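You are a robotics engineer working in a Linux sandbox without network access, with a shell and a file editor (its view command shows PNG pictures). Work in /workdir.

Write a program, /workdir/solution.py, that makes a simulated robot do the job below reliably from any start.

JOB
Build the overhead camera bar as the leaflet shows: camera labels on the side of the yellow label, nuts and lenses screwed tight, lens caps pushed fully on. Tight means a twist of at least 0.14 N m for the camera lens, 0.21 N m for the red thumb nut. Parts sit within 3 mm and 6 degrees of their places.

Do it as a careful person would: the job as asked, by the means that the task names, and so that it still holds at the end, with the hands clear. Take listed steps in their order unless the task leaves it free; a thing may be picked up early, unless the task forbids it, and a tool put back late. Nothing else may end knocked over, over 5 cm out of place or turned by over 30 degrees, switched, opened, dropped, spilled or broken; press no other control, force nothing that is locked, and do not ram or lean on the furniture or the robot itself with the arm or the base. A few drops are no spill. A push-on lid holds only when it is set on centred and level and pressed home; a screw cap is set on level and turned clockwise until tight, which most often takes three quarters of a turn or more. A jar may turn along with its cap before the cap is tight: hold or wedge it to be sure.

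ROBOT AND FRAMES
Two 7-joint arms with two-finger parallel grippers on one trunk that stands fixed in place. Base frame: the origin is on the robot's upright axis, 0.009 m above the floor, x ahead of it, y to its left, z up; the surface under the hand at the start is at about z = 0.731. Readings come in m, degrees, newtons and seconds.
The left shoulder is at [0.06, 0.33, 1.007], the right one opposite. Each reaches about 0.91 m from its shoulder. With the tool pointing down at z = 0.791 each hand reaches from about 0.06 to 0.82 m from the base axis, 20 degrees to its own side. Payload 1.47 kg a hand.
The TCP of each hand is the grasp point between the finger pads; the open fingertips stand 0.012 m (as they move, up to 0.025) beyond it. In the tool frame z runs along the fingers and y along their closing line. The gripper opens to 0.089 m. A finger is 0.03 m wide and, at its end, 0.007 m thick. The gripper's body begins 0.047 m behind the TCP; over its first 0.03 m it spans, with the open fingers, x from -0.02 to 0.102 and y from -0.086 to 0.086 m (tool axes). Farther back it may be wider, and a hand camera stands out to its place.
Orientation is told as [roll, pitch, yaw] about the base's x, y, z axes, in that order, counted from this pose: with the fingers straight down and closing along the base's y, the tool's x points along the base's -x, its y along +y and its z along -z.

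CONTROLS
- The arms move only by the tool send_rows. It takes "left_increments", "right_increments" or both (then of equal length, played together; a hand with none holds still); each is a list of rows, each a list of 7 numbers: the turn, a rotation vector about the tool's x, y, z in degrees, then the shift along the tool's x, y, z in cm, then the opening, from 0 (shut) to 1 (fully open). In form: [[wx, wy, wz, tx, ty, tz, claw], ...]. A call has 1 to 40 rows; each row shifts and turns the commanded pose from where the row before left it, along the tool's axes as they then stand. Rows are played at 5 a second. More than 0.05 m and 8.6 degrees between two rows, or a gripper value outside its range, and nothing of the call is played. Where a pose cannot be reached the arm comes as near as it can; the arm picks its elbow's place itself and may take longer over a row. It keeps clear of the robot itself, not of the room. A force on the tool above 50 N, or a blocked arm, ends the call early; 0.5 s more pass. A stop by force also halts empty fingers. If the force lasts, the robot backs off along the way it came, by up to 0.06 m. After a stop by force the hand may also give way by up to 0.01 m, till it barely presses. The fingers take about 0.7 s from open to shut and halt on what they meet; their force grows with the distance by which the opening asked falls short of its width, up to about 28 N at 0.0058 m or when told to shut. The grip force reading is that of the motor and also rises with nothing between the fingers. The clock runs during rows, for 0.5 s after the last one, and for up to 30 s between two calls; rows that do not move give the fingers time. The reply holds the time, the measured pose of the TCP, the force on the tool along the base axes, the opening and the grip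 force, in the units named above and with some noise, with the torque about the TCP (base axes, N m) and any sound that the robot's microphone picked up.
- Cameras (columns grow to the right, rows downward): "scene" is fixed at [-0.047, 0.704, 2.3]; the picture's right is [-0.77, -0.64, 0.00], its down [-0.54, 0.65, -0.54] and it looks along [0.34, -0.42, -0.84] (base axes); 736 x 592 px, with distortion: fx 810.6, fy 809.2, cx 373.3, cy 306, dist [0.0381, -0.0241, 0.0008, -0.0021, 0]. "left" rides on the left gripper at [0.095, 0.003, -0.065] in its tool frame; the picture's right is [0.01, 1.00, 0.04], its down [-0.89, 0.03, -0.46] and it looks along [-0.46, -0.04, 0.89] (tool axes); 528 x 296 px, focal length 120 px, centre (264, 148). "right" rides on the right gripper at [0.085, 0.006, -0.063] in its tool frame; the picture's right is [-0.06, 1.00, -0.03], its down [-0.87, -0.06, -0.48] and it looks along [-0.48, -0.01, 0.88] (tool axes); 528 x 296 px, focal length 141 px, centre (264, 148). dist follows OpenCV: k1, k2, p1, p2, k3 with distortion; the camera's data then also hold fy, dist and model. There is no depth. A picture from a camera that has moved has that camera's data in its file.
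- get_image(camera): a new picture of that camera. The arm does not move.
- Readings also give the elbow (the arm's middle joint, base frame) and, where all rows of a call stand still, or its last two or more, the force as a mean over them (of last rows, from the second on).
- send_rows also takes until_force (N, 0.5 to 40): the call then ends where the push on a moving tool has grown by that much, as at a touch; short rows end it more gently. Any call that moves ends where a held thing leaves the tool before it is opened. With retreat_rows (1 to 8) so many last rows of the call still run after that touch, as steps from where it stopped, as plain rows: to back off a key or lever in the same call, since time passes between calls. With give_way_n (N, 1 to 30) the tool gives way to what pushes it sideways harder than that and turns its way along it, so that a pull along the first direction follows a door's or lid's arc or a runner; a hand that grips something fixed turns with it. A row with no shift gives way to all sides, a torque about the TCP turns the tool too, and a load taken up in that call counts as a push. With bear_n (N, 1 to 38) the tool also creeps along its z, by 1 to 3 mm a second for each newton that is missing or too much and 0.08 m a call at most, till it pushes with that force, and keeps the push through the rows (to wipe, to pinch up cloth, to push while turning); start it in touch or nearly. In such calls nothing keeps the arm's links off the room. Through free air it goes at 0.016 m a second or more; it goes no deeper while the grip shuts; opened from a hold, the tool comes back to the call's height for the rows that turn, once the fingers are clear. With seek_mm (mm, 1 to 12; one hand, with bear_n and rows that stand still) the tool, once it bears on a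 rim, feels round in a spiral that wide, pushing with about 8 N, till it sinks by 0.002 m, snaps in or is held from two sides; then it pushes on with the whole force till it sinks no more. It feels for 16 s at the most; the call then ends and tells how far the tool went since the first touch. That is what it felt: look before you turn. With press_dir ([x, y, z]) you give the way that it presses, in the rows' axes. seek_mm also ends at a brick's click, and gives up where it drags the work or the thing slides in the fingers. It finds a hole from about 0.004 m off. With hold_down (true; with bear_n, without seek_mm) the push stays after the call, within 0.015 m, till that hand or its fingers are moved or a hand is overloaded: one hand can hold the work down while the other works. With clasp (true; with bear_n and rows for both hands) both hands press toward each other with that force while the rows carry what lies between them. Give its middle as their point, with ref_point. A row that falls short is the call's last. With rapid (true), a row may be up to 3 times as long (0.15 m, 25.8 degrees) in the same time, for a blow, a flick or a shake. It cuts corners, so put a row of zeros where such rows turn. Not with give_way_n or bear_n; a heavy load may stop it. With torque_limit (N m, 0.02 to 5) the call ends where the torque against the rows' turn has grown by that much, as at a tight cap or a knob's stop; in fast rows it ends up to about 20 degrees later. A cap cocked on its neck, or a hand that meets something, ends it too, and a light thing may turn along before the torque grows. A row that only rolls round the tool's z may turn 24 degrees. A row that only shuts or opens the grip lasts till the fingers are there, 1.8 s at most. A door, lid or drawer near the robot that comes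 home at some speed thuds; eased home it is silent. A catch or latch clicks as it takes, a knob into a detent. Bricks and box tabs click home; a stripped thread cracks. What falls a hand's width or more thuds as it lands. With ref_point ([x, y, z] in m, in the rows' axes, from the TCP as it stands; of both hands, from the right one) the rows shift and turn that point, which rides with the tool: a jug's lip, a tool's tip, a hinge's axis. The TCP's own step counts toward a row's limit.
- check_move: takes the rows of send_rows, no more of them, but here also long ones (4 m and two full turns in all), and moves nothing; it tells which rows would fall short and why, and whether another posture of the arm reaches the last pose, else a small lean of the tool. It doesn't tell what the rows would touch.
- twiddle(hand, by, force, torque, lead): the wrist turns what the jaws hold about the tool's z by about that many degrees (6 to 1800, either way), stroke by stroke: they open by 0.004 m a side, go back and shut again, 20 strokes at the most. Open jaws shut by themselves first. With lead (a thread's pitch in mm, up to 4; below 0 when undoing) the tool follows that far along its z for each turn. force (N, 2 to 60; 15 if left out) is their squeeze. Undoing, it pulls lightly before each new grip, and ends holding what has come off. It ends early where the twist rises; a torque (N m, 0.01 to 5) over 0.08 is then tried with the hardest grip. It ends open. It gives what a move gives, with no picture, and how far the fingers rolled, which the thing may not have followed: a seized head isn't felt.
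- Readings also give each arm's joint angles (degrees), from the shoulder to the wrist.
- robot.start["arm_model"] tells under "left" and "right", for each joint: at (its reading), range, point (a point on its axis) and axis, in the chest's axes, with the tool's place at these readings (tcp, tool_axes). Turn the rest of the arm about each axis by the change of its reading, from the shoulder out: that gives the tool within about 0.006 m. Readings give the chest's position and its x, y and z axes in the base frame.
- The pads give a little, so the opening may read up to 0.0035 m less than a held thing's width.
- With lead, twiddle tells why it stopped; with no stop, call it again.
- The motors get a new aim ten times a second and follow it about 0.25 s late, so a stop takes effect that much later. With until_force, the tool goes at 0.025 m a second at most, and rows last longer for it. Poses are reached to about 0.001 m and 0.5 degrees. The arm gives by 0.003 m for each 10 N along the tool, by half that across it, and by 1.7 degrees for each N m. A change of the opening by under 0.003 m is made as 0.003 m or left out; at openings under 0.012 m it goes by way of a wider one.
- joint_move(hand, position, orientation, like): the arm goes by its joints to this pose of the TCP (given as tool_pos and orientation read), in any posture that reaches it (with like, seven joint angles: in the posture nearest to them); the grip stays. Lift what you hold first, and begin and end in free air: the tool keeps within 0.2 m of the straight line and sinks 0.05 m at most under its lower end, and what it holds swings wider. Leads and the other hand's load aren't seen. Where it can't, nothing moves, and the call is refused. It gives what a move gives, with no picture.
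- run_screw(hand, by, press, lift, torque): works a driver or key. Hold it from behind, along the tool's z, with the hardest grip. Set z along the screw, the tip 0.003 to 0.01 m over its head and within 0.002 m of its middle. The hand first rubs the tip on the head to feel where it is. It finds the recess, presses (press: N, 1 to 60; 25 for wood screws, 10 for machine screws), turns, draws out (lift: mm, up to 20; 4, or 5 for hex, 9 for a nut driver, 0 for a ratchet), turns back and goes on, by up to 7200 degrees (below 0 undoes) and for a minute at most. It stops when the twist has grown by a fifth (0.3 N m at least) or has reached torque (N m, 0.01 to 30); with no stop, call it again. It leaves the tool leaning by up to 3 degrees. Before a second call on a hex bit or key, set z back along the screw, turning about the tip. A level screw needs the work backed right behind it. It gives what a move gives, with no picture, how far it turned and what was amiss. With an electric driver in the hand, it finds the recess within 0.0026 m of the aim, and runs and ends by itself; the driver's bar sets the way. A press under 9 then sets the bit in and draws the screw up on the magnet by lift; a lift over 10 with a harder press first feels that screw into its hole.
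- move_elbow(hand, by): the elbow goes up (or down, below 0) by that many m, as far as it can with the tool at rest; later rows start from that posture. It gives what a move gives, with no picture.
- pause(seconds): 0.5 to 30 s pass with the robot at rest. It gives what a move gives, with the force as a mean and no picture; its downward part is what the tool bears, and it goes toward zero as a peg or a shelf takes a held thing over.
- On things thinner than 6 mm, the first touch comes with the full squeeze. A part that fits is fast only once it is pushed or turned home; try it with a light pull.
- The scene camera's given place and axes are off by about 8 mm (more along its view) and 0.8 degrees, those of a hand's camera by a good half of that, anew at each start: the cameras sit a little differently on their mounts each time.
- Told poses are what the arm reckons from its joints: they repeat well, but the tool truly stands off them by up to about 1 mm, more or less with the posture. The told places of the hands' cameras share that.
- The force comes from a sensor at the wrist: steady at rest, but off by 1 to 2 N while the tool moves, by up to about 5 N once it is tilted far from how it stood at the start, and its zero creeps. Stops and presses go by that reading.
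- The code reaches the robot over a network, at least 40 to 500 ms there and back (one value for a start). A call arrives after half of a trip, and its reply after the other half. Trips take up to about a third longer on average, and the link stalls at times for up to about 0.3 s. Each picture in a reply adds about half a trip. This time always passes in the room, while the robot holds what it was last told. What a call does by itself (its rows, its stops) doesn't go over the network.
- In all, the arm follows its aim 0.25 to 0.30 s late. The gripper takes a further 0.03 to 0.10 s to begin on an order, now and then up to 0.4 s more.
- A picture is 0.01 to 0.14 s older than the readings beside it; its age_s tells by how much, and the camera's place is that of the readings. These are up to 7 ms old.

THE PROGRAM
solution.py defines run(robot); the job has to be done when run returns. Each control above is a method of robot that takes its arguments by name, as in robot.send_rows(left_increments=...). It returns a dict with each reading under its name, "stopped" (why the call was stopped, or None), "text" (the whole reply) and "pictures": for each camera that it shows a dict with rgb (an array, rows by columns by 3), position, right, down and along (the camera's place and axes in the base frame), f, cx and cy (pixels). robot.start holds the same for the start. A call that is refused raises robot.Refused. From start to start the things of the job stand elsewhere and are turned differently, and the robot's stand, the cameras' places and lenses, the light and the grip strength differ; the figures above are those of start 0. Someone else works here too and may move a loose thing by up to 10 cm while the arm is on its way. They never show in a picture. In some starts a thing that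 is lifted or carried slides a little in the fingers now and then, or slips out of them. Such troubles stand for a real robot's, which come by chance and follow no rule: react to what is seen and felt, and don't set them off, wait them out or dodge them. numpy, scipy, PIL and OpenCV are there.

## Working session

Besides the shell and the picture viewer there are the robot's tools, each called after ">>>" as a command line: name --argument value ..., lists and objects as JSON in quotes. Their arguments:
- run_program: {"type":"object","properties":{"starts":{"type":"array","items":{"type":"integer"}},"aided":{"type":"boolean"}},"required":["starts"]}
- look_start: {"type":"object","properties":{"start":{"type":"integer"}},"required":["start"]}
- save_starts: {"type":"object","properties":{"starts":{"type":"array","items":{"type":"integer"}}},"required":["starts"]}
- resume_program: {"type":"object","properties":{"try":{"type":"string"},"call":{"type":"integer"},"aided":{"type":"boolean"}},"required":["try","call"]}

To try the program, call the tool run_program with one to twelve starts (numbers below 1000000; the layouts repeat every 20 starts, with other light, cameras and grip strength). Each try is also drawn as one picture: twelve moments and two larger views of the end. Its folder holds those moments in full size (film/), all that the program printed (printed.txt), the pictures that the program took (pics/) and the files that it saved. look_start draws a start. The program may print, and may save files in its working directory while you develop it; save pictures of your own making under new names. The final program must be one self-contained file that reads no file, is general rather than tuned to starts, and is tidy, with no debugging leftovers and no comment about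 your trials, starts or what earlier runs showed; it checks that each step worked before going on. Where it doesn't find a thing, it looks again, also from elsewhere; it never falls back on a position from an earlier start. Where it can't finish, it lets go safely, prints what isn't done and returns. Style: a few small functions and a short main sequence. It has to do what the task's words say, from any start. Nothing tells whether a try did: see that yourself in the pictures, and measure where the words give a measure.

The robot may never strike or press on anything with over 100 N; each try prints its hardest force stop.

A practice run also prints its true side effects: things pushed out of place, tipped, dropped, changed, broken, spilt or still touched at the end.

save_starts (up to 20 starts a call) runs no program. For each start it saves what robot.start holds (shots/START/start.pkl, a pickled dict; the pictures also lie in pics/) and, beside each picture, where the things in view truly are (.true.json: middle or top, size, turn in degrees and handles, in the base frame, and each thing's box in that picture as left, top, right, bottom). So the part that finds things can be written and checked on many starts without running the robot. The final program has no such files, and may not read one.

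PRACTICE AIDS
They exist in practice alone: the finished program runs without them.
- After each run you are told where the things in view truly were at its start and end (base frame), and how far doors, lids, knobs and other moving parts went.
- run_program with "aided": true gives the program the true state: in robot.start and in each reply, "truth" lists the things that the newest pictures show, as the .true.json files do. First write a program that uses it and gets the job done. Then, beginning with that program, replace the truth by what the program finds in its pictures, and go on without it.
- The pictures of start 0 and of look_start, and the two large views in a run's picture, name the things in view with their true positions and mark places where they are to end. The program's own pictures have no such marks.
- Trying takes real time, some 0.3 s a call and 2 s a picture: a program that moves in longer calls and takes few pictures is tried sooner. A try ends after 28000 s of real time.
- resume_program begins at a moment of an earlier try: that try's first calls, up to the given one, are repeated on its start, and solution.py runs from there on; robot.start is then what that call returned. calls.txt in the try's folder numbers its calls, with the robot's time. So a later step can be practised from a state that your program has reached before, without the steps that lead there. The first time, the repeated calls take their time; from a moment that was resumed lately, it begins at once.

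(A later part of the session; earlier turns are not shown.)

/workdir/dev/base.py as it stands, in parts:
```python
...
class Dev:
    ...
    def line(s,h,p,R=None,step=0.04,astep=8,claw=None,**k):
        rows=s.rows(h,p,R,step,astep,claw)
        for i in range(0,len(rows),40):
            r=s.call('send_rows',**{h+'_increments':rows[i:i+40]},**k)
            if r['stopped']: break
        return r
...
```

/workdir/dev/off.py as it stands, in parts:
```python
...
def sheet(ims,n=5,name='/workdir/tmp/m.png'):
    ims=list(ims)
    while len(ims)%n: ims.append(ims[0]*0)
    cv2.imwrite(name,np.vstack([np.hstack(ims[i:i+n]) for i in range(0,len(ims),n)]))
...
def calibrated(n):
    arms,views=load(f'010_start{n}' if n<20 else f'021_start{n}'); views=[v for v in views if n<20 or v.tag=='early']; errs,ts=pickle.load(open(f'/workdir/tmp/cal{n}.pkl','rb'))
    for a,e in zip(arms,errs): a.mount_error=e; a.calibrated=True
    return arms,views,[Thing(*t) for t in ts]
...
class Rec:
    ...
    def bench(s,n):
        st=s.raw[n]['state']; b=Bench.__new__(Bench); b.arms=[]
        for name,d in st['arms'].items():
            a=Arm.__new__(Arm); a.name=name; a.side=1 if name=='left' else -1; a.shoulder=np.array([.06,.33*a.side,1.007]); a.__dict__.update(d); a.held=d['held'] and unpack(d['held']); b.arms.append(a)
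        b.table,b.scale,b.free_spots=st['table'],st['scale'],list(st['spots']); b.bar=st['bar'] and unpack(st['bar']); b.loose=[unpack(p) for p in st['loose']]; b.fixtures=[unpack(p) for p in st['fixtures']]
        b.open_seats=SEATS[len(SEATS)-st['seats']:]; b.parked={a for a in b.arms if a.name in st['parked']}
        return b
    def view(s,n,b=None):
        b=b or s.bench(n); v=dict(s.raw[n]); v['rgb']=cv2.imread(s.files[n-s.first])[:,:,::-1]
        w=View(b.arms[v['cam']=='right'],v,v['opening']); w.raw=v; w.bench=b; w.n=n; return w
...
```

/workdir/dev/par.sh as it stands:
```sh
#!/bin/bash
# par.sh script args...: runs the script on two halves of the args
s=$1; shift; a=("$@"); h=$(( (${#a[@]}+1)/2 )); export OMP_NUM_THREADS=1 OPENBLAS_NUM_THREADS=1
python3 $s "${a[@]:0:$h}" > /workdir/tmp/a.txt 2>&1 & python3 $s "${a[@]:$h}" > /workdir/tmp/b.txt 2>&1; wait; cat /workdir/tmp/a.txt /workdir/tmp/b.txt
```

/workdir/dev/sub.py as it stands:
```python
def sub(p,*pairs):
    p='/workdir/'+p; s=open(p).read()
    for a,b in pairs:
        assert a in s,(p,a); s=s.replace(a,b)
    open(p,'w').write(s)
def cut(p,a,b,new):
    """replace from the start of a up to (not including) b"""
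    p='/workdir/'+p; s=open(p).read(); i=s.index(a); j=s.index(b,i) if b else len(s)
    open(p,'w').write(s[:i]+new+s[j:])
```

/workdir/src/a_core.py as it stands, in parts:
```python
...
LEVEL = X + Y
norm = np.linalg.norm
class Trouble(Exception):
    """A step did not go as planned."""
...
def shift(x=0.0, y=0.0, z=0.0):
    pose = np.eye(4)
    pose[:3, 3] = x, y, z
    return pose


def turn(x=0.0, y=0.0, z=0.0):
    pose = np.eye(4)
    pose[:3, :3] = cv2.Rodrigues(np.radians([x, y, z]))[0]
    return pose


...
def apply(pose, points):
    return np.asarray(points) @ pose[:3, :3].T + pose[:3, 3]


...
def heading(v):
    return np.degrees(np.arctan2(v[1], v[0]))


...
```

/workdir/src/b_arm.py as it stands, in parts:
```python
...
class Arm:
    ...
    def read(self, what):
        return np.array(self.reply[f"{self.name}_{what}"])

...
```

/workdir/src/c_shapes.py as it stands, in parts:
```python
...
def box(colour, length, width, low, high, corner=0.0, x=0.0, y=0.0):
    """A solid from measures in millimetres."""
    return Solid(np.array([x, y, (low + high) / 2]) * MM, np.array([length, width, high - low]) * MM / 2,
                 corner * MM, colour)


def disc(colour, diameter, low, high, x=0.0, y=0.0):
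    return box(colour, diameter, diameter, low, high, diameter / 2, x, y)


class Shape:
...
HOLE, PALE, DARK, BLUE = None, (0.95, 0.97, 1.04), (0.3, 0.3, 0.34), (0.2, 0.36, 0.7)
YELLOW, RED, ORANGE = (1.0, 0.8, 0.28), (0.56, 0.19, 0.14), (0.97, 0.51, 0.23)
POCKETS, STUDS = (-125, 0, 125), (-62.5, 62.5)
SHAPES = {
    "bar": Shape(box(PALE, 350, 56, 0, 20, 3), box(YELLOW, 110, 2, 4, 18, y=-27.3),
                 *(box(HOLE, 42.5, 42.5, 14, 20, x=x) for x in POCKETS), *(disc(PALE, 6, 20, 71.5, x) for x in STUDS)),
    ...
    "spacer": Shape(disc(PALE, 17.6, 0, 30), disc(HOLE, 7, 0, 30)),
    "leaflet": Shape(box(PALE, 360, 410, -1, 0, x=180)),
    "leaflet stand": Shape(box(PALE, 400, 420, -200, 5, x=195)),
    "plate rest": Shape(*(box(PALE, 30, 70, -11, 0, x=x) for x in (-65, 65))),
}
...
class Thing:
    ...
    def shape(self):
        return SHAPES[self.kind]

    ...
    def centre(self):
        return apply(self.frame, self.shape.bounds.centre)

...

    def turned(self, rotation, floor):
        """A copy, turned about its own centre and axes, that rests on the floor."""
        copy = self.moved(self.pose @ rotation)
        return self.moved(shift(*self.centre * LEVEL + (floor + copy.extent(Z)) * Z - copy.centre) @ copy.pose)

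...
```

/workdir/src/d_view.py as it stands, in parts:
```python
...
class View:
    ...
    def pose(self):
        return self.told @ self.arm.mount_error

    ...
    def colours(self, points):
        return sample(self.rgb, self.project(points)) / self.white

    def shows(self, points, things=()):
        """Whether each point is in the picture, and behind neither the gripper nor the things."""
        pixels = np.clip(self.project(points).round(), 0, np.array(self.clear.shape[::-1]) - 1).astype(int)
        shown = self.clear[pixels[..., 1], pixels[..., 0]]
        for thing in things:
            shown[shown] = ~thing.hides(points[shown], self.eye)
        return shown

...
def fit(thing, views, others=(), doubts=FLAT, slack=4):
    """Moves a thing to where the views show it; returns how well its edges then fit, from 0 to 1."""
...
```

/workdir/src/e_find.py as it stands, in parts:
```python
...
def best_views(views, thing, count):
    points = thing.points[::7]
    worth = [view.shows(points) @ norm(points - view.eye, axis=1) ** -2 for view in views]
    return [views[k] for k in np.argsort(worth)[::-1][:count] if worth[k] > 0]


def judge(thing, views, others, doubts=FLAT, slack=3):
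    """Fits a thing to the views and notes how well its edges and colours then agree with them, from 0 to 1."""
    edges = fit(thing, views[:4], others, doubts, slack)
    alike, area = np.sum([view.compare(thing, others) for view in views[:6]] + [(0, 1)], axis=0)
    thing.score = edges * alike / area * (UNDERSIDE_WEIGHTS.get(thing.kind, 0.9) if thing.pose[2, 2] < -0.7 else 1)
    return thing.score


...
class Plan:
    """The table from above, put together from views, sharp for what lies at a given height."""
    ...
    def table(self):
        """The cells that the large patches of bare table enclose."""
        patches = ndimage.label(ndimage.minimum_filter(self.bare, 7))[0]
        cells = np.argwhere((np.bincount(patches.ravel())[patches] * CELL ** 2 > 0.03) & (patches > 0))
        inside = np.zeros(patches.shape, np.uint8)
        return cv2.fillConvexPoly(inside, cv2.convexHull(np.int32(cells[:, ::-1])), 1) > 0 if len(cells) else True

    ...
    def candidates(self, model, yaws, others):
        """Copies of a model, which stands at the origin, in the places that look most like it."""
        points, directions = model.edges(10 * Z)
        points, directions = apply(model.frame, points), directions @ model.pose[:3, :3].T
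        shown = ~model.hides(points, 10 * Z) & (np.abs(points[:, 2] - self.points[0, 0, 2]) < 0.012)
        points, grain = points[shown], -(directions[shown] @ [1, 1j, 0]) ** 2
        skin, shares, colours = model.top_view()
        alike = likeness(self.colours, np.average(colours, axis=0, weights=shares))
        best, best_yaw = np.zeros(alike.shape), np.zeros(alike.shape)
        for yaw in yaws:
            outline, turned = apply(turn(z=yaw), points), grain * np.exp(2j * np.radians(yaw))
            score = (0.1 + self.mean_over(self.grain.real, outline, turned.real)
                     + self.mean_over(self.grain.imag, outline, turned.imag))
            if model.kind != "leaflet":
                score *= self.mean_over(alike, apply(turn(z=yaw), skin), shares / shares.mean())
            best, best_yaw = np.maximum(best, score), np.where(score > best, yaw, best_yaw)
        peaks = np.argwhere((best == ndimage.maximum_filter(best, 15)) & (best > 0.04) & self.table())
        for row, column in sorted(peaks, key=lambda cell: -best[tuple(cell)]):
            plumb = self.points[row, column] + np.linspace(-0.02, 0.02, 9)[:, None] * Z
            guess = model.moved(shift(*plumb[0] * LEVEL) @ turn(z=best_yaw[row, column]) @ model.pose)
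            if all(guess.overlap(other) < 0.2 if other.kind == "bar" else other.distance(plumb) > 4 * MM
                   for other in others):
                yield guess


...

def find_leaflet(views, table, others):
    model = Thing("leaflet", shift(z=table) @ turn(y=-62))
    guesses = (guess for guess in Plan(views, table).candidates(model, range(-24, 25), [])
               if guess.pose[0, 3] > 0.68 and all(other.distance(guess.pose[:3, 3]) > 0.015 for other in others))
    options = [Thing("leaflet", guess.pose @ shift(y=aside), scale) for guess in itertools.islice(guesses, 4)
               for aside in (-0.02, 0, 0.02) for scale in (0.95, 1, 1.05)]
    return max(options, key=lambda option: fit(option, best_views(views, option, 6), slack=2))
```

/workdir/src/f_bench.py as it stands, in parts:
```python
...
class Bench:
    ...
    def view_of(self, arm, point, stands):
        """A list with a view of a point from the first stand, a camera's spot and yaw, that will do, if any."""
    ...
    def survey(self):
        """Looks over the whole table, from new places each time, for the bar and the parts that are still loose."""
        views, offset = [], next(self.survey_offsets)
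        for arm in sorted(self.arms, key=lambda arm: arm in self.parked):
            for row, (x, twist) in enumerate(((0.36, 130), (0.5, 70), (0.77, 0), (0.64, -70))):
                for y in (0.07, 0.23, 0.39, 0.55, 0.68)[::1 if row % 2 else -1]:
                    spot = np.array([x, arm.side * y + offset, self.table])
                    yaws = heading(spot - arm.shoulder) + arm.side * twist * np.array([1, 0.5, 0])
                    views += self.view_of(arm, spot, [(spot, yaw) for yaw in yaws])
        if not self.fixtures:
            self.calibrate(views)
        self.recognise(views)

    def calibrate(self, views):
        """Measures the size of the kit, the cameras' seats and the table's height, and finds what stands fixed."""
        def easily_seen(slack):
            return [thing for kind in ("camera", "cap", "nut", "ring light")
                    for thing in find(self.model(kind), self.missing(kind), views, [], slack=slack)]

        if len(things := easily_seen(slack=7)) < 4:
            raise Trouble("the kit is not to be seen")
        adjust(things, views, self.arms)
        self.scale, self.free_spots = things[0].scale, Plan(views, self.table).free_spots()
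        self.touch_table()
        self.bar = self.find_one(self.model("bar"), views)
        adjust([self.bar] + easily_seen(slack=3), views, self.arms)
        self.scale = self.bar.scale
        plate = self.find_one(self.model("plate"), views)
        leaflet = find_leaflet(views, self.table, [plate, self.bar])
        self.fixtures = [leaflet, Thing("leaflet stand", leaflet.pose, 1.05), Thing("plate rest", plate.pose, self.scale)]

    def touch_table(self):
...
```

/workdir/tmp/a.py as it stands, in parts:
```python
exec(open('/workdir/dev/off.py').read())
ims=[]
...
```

View /workdir/tmp/m.png

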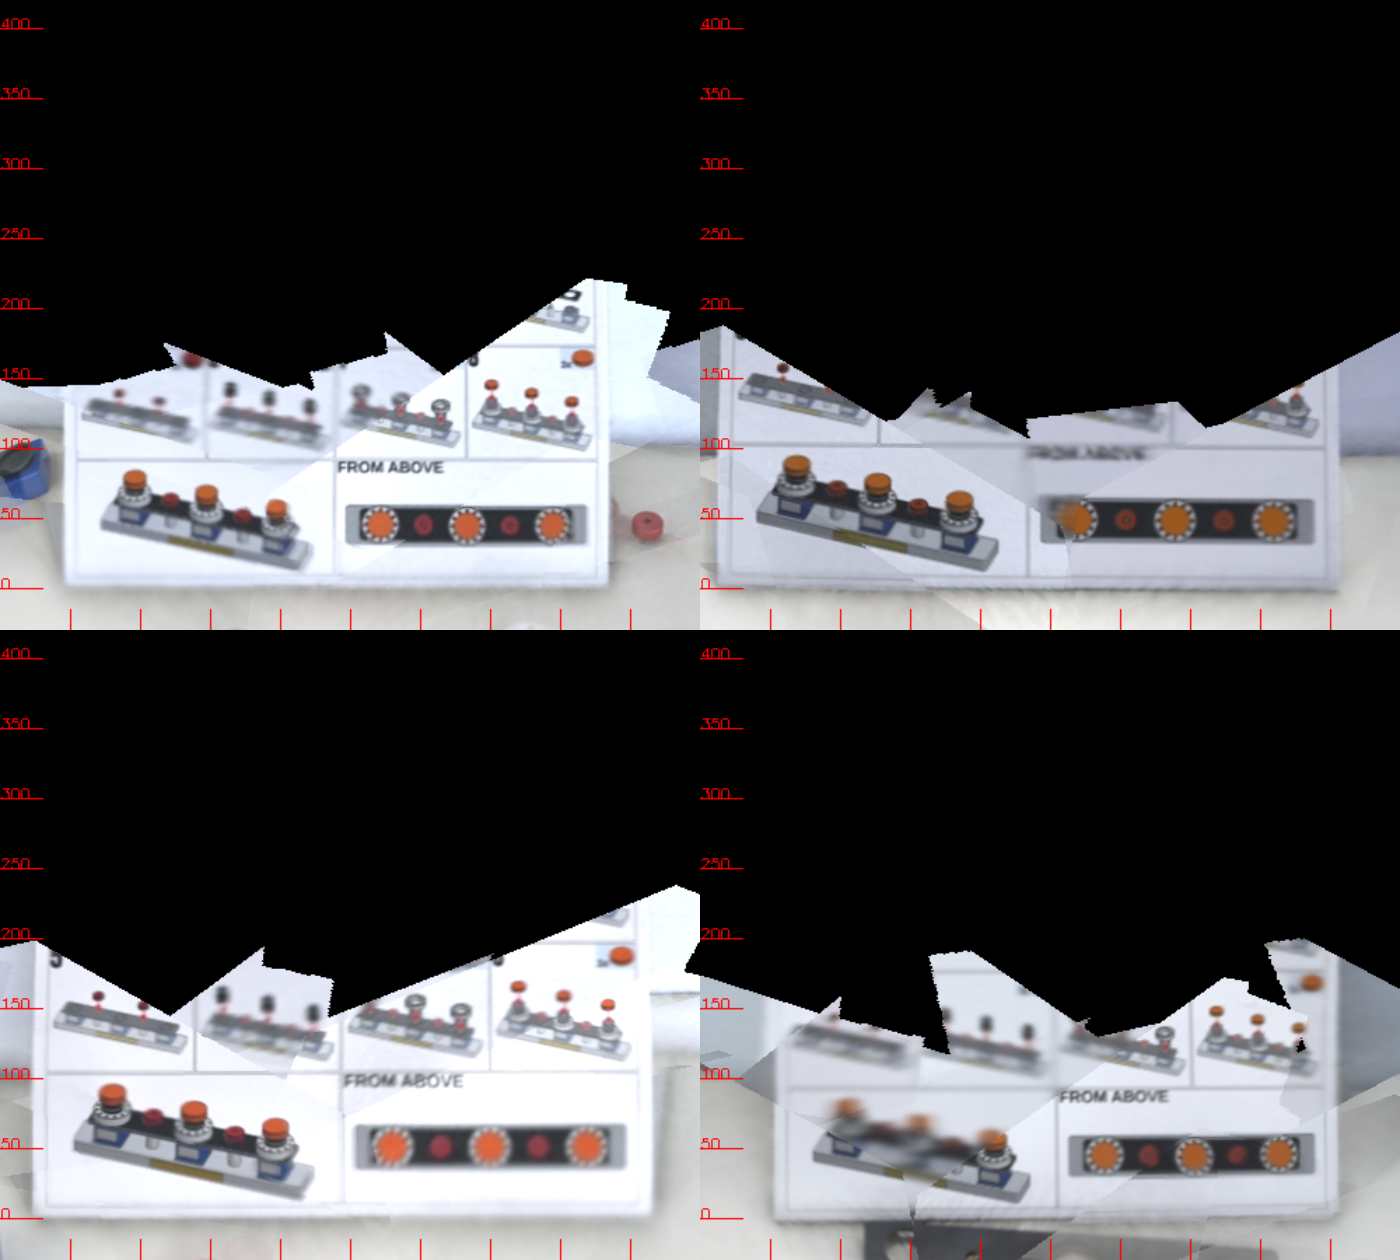

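```bash
cd /workdir && cat > tmp/p.py <<'E'
exec(open('/workdir/dev/sub.py').read())
sub('src/c_shapes.py',('''    "leaflet": Shape(box(PALE, 360, 410, -1, 0, x=180)),
    "leaflet stand": Shape(box(PALE, 400, 420, -200, 5, x=195)),
''','''    "camera mount": Shape(disc(DARK, 32, 36, 44)),
    "printed caps": Shape(*PRINTED_CAPS),
    "leaflet": Shape(box(PALE, 320, 410, -1, 0, x=160), box(DARK, 24, 164, -1, 0.1, x=45.4, y=-97.5), *PRINTED_CAPS),
    "leaflet stand": Shape(box(PALE, 330, 414, -10, 3, x=162), box(PALE, 330, 360, -200, 0, x=165)),
'''),('''SHAPES = {
''','''PRINTED_CAPS = [disc(ORANGE, 22, -1, 0.2, 45.4, y) for y in (-32.5, -97.5, -162.5)]
SHAPES = {
'''))
sub('src/e_find.py',('''            if model.kind != "leaflet":
                score *=''','''            score *='''))
cut('src/e_find.py','def find_leaflet',None,'''def find_leaflet(views, table):
    """The leaflet, which leans back on a stand, by its picture of the three caps."""
    model, options = Thing("printed caps", shift(z=table) @ turn(y=-62)), []
    for guess in itertools.islice(Plan(views, model.centre[2]).candidates(model, range(-30, 31, 3), []), 5):
        for scale in np.arange(0.9, 1.11, 0.02):
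            foot = guess.centre + (guess.pose[:3, 3] - guess.centre) * scale
            options.append(Thing("printed caps", shift(*foot - guess.pose[:3, 3]) @ guess.pose, scale))
            judge(options[-1], best_views(views, guess, 4), [])
    leaflets = [Thing("leaflet", option.pose, option.scale) for option in sorted(options, key=lambda o: o.score)[-5:]]
    return max(leaflets, key=lambda leaflet: fit(leaflet, best_views(views, leaflet, 8), slack=0))


''')
sub('src/f_bench.py',('''        leaflet = find_leaflet(views, self.table, [plate, self.bar])
        self.fixtures = [leaflet, Thing("leaflet stand", leaflet.pose, 1.05), Thing("plate rest", plate.pose, self.scale)]
''','''        leaflet = find_leaflet(views, self.table)
        self.fixtures = [leaflet, replace(leaflet, kind="leaflet stand"), replace(plate, kind="plate rest")]
'''))
E
python3 tmp/p.py; cat > dev/t17.py <<'E'
exec(open('/workdir/dev/off.py').read())
for run in sys.argv[1:]:
    if run.startswith('021'):
        arms,vs,ts=calibrated(int(run[9:])); table=np.median([t.foot for t in ts])
    else:
        r=Rec(run); b=r.bench(46); table=b.table; vs=[r.view(n,b) for n in range(r.first,45)]
    t0=time.time(); L=find_leaflet(vs,table); c=replace(L,kind='printed caps'); print(run,'%.1fs'%(time.time()-t0),'%.2f'%L.scale,L.pose[:3,3],'%.1f'%(heading(L.pose[:,1])-90),'%.2f'%judge(c,best_views(vs,c,4),[]))
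    pickle.dump((L.pose,L.scale),open(f'tmp/leaf_{run}.pkl','wb'))
    g=np.mgrid[0.12:-0.02:-0.001,0.235:-0.235:-0.001,0:1][...,0].transpose(1,2,0); P=apply(L.frame,g)
    acc=np.zeros(P.shape); tot=np.zeros(P.shape[:2])+1e-9
    for v in vs:
        w=v.shows(P)*np.maximum((v.eye-L.pose[:3,3])@L.pose[:3,2]-.03,0)**2/norm(P-v.eye,axis=-1)**8
        acc+=w[...,None]*v.colours(P); tot+=w
    im=np.uint8(np.clip(acc/tot[...,None]*200,0,255))[:,:,::-1].copy()
    for x in (30,440): cv2.line(im,(x,0),(x,30),(0,0,255)); cv2.circle(im,(x,120),2,(0,0,255))
    cv2.putText(im,run,(40,135),0,.4,(0,0,255)); cv2.imwrite(f'tmp/leaf_{run}.png',im)
E
dev/par.sh dev/t17.py 025_start10{1,3,5,6,7,9} 024_start10{2,4} 021_start{40,22,23,28,39,26,25,27}; python3 -c "
exec(open('dev/off.py').read()); sheet([cv2.imread(f) for f in sorted(glob.glob('tmp/leaf_*.png'))],3)"
```

```text
025_start101 2.9s 1.10 [0.8608 0.011  0.74  ] 4.9 0.23
025_start103 2.9s 0.92 [0.7521 0.0163 0.7379] 3.1 0.13
025_start105 2.7s 0.92 [ 0.8206 -0.0445  0.7382] 0.1 0.25
025_start106 2.8s 1.02 [ 0.8204 -0.0697  0.7336] -1.7 0.21
025_start107 2.7s 1.00 [ 0.8331 -0.2923  0.7342] -12.2 0.16
025_start109 2.9s 0.92 [ 0.8334 -0.1179  0.747 ] -4.7 0.25
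024_start102 2.8s 1.08 [0.8195 0.0243 0.7313] -1.2 0.19
024_start104 2.7s 1.06 [0.8066 0.0265 0.7466] -1.4 0.23
021_start40 2.8s 1.04 [ 0.8374 -0.0555  0.7286] 2.8 0.27
021_start22 2.6s 1.08 [0.8209 0.0249 0.7318] -1.0 0.16
021_start23 2.5s 0.90 [0.7518 0.0163 0.7389] 3.2 0.25
021_start28 2.5s 1.02 [ 0.8054 -0.1969  0.7439] -5.7 0.23
021_start39 1.8s 0.96 [ 0.5964 -0.4486  0.7355] 1.9 0.03
021_start26 2.7s 1.00 [ 0.8196 -0.0717  0.7352] -1.6 0.25
021_start25 2.6s 0.94 [ 0.8206 -0.0427  0.7375] 0.1 0.32
021_start27 2.6s 1.00 [ 0.8323 -0.2933  0.7334] -12.1 0.29
```

View /workdir/tmp/m.png

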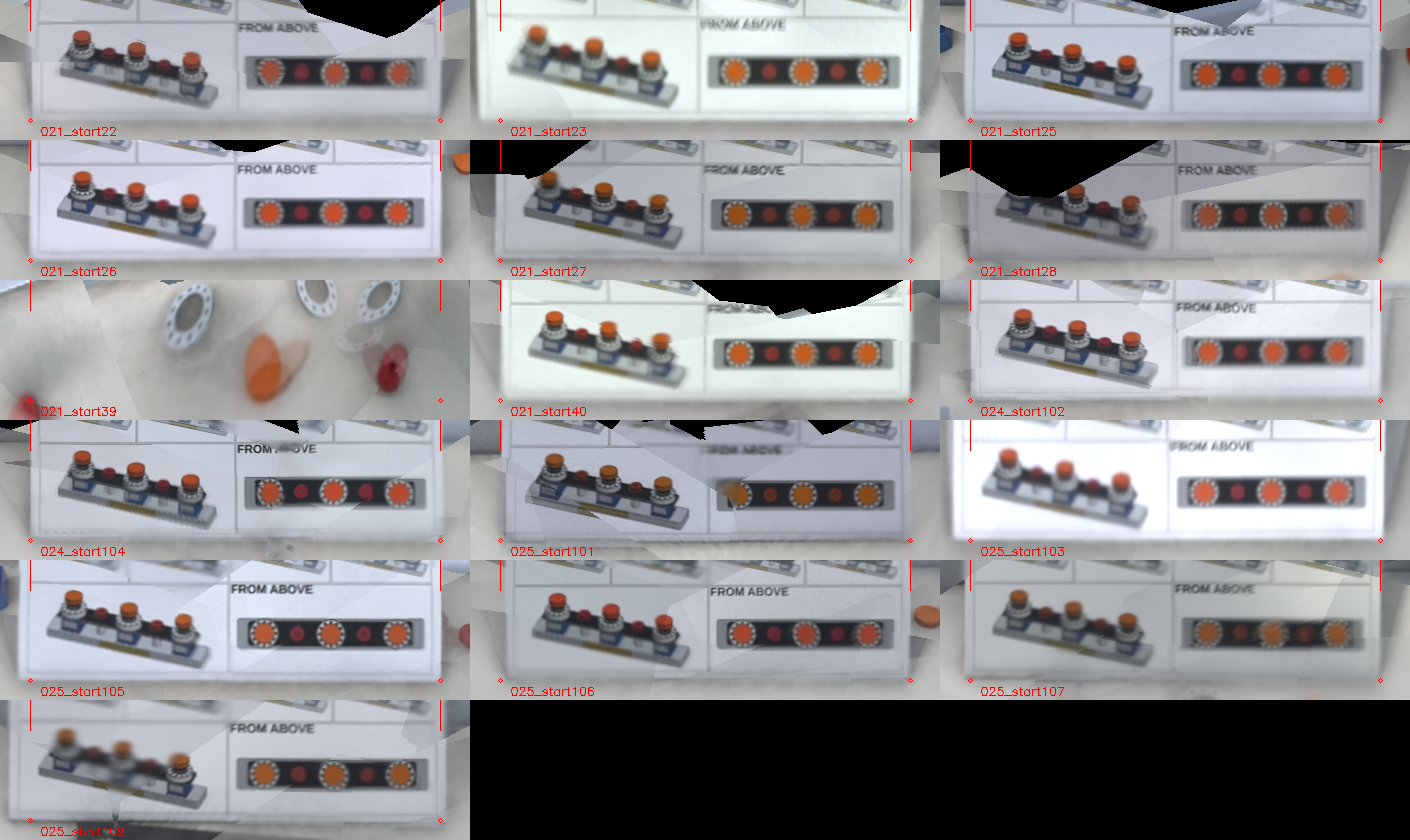

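```bash
cd /workdir && cat > tmp/p.py <<'E'
exec(open('/workdir/dev/sub.py').read())
cut('src/e_find.py','def find_leaflet',None,'''def find_leaflet(views, table):
    """The leaflet, which leans back on a stand, by its picture of the three caps."""
    model = Thing("printed caps", shift(z=table) @ turn(y=-62))
    guesses = itertools.islice(Plan(views, model.centre[2]).candidates(model, range(-30, 31, 3), []), 5)
    options = [guess.resized(scale) for guess in guesses for scale in (0.94, 1, 1.06)]
    caps = max(options, key=lambda option: judge(option, best_views(views, option, 4), []), default=model)
    if caps.score < 0.08:
        raise Trouble("the leaflet is not to be seen")
    return max((replace(caps.resized(scale), kind="leaflet") for scale in np.arange(0.9, 1.11, 0.01)),
               key=lambda leaflet: fit(leaflet, best_views(views, leaflet, 8), slack=0))


''')
sub('src/c_shapes.py',('''    def turned(self''','''    def resized(self, scale):
        copy = replace(self, scale=scale)
        return replace(copy, pose=shift(*(self.centre - copy.centre) * LEVEL) @ self.pose)

    def turned(self'''))
sub('src/e_find.py',('''        peaks = np.argwhere((best == ndimage.maximum_filter(best, 15)) & (best > 0.04) & self.table())
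''','''        within = model.kind == "printed caps" or self.table()
        peaks = np.argwhere((best == ndimage.maximum_filter(best, 15)) & (best > 0.04) & within)
'''))
sub('src/f_bench.py',("views += self.view_of(arm, spot, [(spot, yaw) for yaw in yaws])","views += self.view_of(arm, spot + 0.07 * X * (twist == 0), [(spot, yaw) for yaw in yaws])"))
E
python3 tmp/p.py; dev/par.sh dev/t17.py 025_start10{1,3,5,6,7,9} 024_start10{2,4} 021_start{40,22,23,28,39,26,25,27}; python3 -c "
exec(open('dev/off.py').read()); sheet([cv2.imread(f) for f in sorted(glob.glob('tmp/leaf_*.png'))][1:],3)"
```

```text
025_start101 2.8s 1.05 [0.8541 0.0059 0.7439] 4.8 0.23
025_start103 2.8s 0.96 [0.7516 0.0216 0.7347] 3.1 0.12
025_start105 2.8s 0.99 [ 0.8205 -0.0333  0.735 ] -0.1 0.21
025_start106 2.8s 1.09 [ 0.8198 -0.065   0.7344] -1.8 0.16
025_start107 2.8s 1.03 [ 0.8339 -0.2868  0.7342] -12.2 0.15
025_start109 2.8s 0.97 [ 0.8319 -0.1109  0.7438] -4.7 0.22
024_start102 2.8s 1.08 [0.8189 0.024  0.7345] -1.2 0.21
024_start104 2.7s 1.06 [0.806  0.0268 0.749 ] -1.5 0.24
021_start40 2.7s 1.04 [ 0.837  -0.0559  0.7302] 2.8 0.29
021_start22 2.5s 1.08 [0.82   0.0235 0.735 ] -1.0 0.16
021_start23 2.6s 0.97 [0.7509 0.0229 0.7349] 3.1 0.23
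021_start28 2.5s 1.02 [ 0.8048 -0.197   0.7447] -5.5 0.25
Traceback (most recent call last):
  File "/workdir/dev/t17.py", line 7, in <module>
    t0=time.time(); L=find_leaflet(vs,table); c=replace(L,kind='printed caps'); print(run,'%.1fs'%(time.time()-t0),'%.2f'%L.scale,L.pose[:3,3],'%.1f'%(heading(L.pose[:,1])-90),'%.2f'%judge(c,best_views(vs,c,4),[]))
                      ~~~~~~~~~~~~^^^^^^^^^^
  File "/workdir/src/e_find.py", line 171, in find_leaflet
    raise Trouble("the leaflet is not to be seen")
Trouble: the leaflet is not to be seen
```

View /workdir/tmp/m.png

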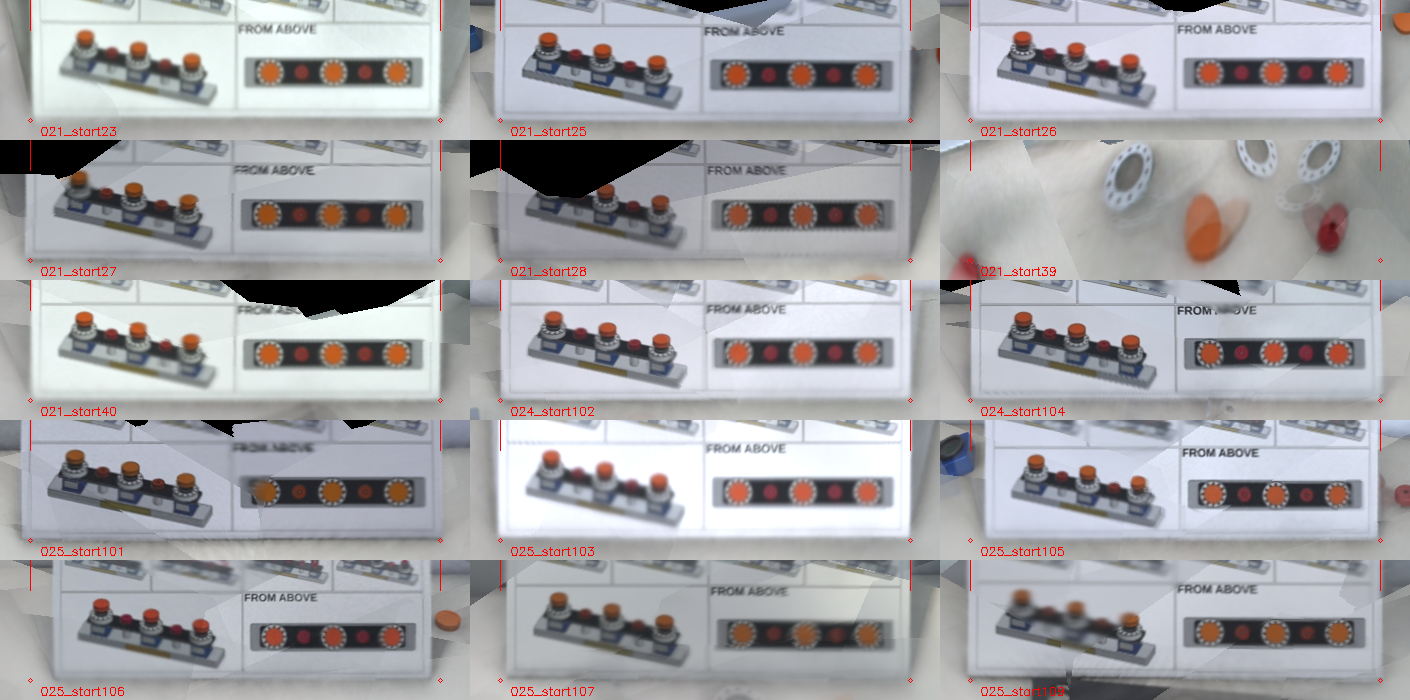

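```bash
cd /workdir && wc -l src/* && cat src/a_core.py src/b_arm.py
```

```text
   92 src/a_core.py
  133 src/b_arm.py
  236 src/c_shapes.py
  187 src/d_view.py
  175 src/e_find.py
  211 src/f_bench.py
  113 src/g_plan.py
  119 src/h_handle.py
  108 src/z_main.py
 1374 total
"""Builds the overhead camera bar: cameras, spacers, plate, nuts, lenses, ring lights, caps.

Lengths are in metres and angles in degrees; a pose is a 4 x 4 matrix in the base frame.
"""
import contextlib
import itertools
from dataclasses import dataclass, replace
from functools import cache, cached_property

import cv2
import numpy as np
from scipy import ndimage
from scipy.spatial.transform import Rotation

MM = 0.001
X, Y, Z = np.eye(3)
LEVEL = X + Y
norm = np.linalg.norm


class Trouble(Exception):
    """A step did not go as planned."""


# ---------------------------------------------------------------- poses

def shift(x=0.0, y=0.0, z=0.0):
    pose = np.eye(4)
    pose[:3, 3] = x, y, z
    return pose


def turn(x=0.0, y=0.0, z=0.0):
    pose = np.eye(4)
    pose[:3, :3] = cv2.Rodrigues(np.radians([x, y, z]))[0]
    return pose


def inv(pose):
    return np.linalg.inv(pose)


def apply(pose, points):
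    return np.asarray(points) @ pose[:3, :3].T + pose[:3, 3]


def unit(v):
    return v / np.maximum(norm(v, axis=-1, keepdims=True), 1e-12)


def wrap(angle, period=360):
    return (angle + period / 2) % period - period / 2


def heading(v):
    return np.degrees(np.arctan2(v[1], v[0]))


def angle_about(axis, a, b):
    return np.degrees(np.arctan2(axis @ np.cross(a, b), a @ b))


def turn_between(a, b):
    """The rotation vector, in a's axes, that turns pose a into pose b."""
    return Rotation.from_matrix(a[:3, :3].T @ b[:3, :3]).as_rotvec(degrees=True)


def at_height(pose, z):
    return shift(z=z - pose[2, 3]) @ pose


def tool_pose(point, yaw, lean=0.0):
    """Fingers down and the hand camera towards yaw; a lean tips the fingers that way."""
    return shift(*point) @ turn(z=yaw) @ turn(x=180) @ turn(y=lean)


def way(start, goal, step, spin=0.0, eased=False):
    """Poses on the straight line to the goal, turning by spin about the upright on the way."""
    rest = turn_between(turn(z=spin) @ start, goal)
    line = goal[:3, 3] - start[:3, 3]
    count = int(max(norm(line) / step, (abs(spin) + norm(rest)) / 8.4)) + 1
    strides = [0.5] + [1] * (count - 1) + [0.4, 0.1] if eased else [1] * count
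    return [shift(*start[:3, 3] + line * t) @ turn(z=spin * t) @ shift(*-start[:3, 3]) @ start @ turn(*rest * t)
            for t in np.cumsum(strides) / count]


def camera_pose(picture):
    pose = shift(*picture["position"])
    pose[:3, :3] = Rotation.from_matrix(np.c_[picture["right"], picture["down"], picture["along"]]).as_matrix()
    return pose


# ---------------------------------------------------------------- arms

FULL_OPENING = 0.089
WRIST_DROP, WRIST_OFFSET = 0.247, 0.076
UPPER_ARM, FOREARM = 0.2977, 0.3512
UPPER_ARM_BEND, FOREARM_BEND = 10.16, 12.75


def finger_length(opening):
    """How far the fingertips stand beyond the TCP; they swing out on links as they close."""
    return np.sqrt(0.055 ** 2 - (opening / 2 - 0.009) ** 2) - 0.0297


class Arm:
    def __init__(self, robot, name):
        self.robot, self.name = robot, name
        self.side = 1 if name == "left" else -1
        self.reply = robot.start
        self.shoulder = np.add(robot.start["chest position"], robot.start["arm_model"][name]["point"][0])
        self.aim = self.pose
        self.claw, self.held = 1.0, None
        self.mount = inv(self.pose) @ camera_pose(robot.get_image(camera=name)["pictures"][name])
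        self.mount_error, self.calibrated, self.white = np.eye(4), False, np.full(3, 180.0)

    def read(self, what):
        return np.array(self.reply[f"{self.name}_{what}"])

    @property
    def pose(self):
        roll, pitch, yaw = self.read("orientation")
        return shift(*self.read("tool_pos")) @ turn(z=yaw) @ turn(y=pitch) @ turn(x=roll) @ turn(y=180)

    @property
    def holding(self):
        return bool(self.held) and self.read("opening") > 2 * self.held.extent(Y) - 6 * MM

    def joints(self, pose, margin=1.0):
        """The joint angles that reach a pose with the elbow up and a margin to the arm's limits, or None."""
        along = pose[:3, 2]
        flange = pose[:3, 3] - WRIST_DROP * along - self.shoulder
        forearm = unit(flange * [1, 1, 0]) - 0.3 * Z
        for _ in range(5):
            offset = unit(forearm - (forearm @ along) * along)
            wrist = flange - WRIST_OFFSET * offset
            reach, out = norm(wrist), unit(wrist * [1, 1, 0])
            rise = np.arcsin(wrist[2] / reach)
            at_shoulder, at_wrist = (np.arccos(np.clip((a * a + reach ** 2 - b * b) / (2 * a * reach), -1, 1))
                                     for a, b in ((UPPER_ARM, FOREARM), (FOREARM, UPPER_ARM)))
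            slope = rise - at_wrist - np.radians(FOREARM_BEND)
            forearm = np.cos(slope) * out + np.sin(slope) * Z
        hinge = unit(np.cross(forearm, along))
        second = 90 - np.degrees(rise + at_shoulder) - UPPER_ARM_BEND
        angles = [-self.side * heading(out), second, 0.0, 90 - np.degrees(slope) - second,
                  -self.side * angle_about(forearm, np.cross(Z, out), hinge), angle_about(hinge, forearm, along),
                  self.side * angle_about(-along, offset, pose[:3, 0])]
        fits = (0.18 + 0.02 * margin < reach < UPPER_ARM + FOREARM - 0.008 * margin and wrist[0] > 0.06 * margin
                and norm((flange + self.shoulder)[:2]) > 0.24 + 0.03 * margin and abs(angles[4]) < 130
                and 10 + 5 * margin < angles[5] < 150 and abs(angles[6]) < 180 - 30 * margin)
        return angles if fits else None

    def bearing(self, pose):
        return heading(pose[:3, 3] - WRIST_DROP * pose[:3, 2] - self.shoulder)

    def yaw(self, pose):
        """The yaw of a tool pose, counted on as the wrist would have to turn."""
        return self.bearing(pose) + wrap(heading(pose[:3, 1]) + 90 - self.bearing(pose))

    def drawn_in(self, pose):
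        """An upright pose near the shoulder, in about the same direction and as high."""
        spot = self.shoulder + 0.42 * turn(z=np.clip(self.bearing(pose), -55, 55))[:3, 0]
        return at_height(tool_pose(spot, self.yaw(pose)), pose[2, 3])

    def call(self, control, **arguments):
        """Works a control of the robot; returns why it stopped early, if it did."""
        try:
            self.reply = getattr(self.robot, control)(**arguments)
        except self.robot.Refused as refusal:
            raise Trouble(f"{control} was refused: {refusal}") from refusal
        self.aim = self.pose
        return self.reply["stopped"]

    def play(self, poses, **options):
        """Sends the tool through the poses, one row each."""
        for first in range(0, len(poses), 40):
            chain = [self.aim] + poses[first:first + 40]
            rows = [[*turn_between(a, b).tolist(), *(100 * (inv(a) @ b)[:3, 3]).tolist(), self.claw]
                    for a, b in zip(chain, chain[1:])]
            if stopped := self.call("send_rows", **{self.name + "_increments": rows}, **options):
                return stopped
            if norm(chain[-1][:3, 3] - self.aim[:3, 3]) > 0.012 and first + 40 >= len(poses):
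                return "the arm fell short"
            if "bear_n" not in options:
                self.aim = chain[-1]
        return None

    def way(self, start, goal, step=0.03):
        return way(start, goal, step, self.yaw(goal) - self.yaw(start), eased=True)

    def move(self, goal, step=0.03):
        """A move through free air."""
        if stopped := self.play(self.way(self.aim, goal, step)):
            raise Trouble(stopped)

    def lower(self, height, step, force):
        """Goes straight down to a height unless something pushes back; returns how far short it stopped."""
        start = self.aim
        if self.play(way(start, at_height(start, height), step), until_force=force):
            self.aim = at_height(start, self.pose[2, 3])
        return self.aim[2, 3] - height

    def wiggle(self, radius):
        """Rubs round in a small spiral while pressing down lightly."""
        self.play([shift(*radius * np.sin(np.pi * k / 18) * turn(z=60 * k)[:2, 0], -1.3 * MM) @ self.aim
                   for k in range(19)])

    def swing(self, goal):
        """A move by the joints, which also sets the elbow upright again."""
        angles = Rotation.from_matrix((goal @ turn(y=180))[:3, :3]).as_euler("xyz", degrees=True)
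        if not (posture := self.joints(goal, margin=0)):
            raise Trouble("a pose is out of reach")
        if stopped := self.call("joint_move", hand=self.name, position=goal[:3, 3].tolist(),
                                orientation=angles.tolist(), like=np.array(posture).tolist()):
            raise Trouble(stopped)
        self.aim = goal

    def set_opening(self, opening):
        self.claw = float(np.clip(opening / FULL_OPENING, 0, 1))
        self.play([self.aim])

    def look(self):
        return View(self, self.robot.get_image(camera=self.name)["pictures"][self.name], self.read("opening"))
```

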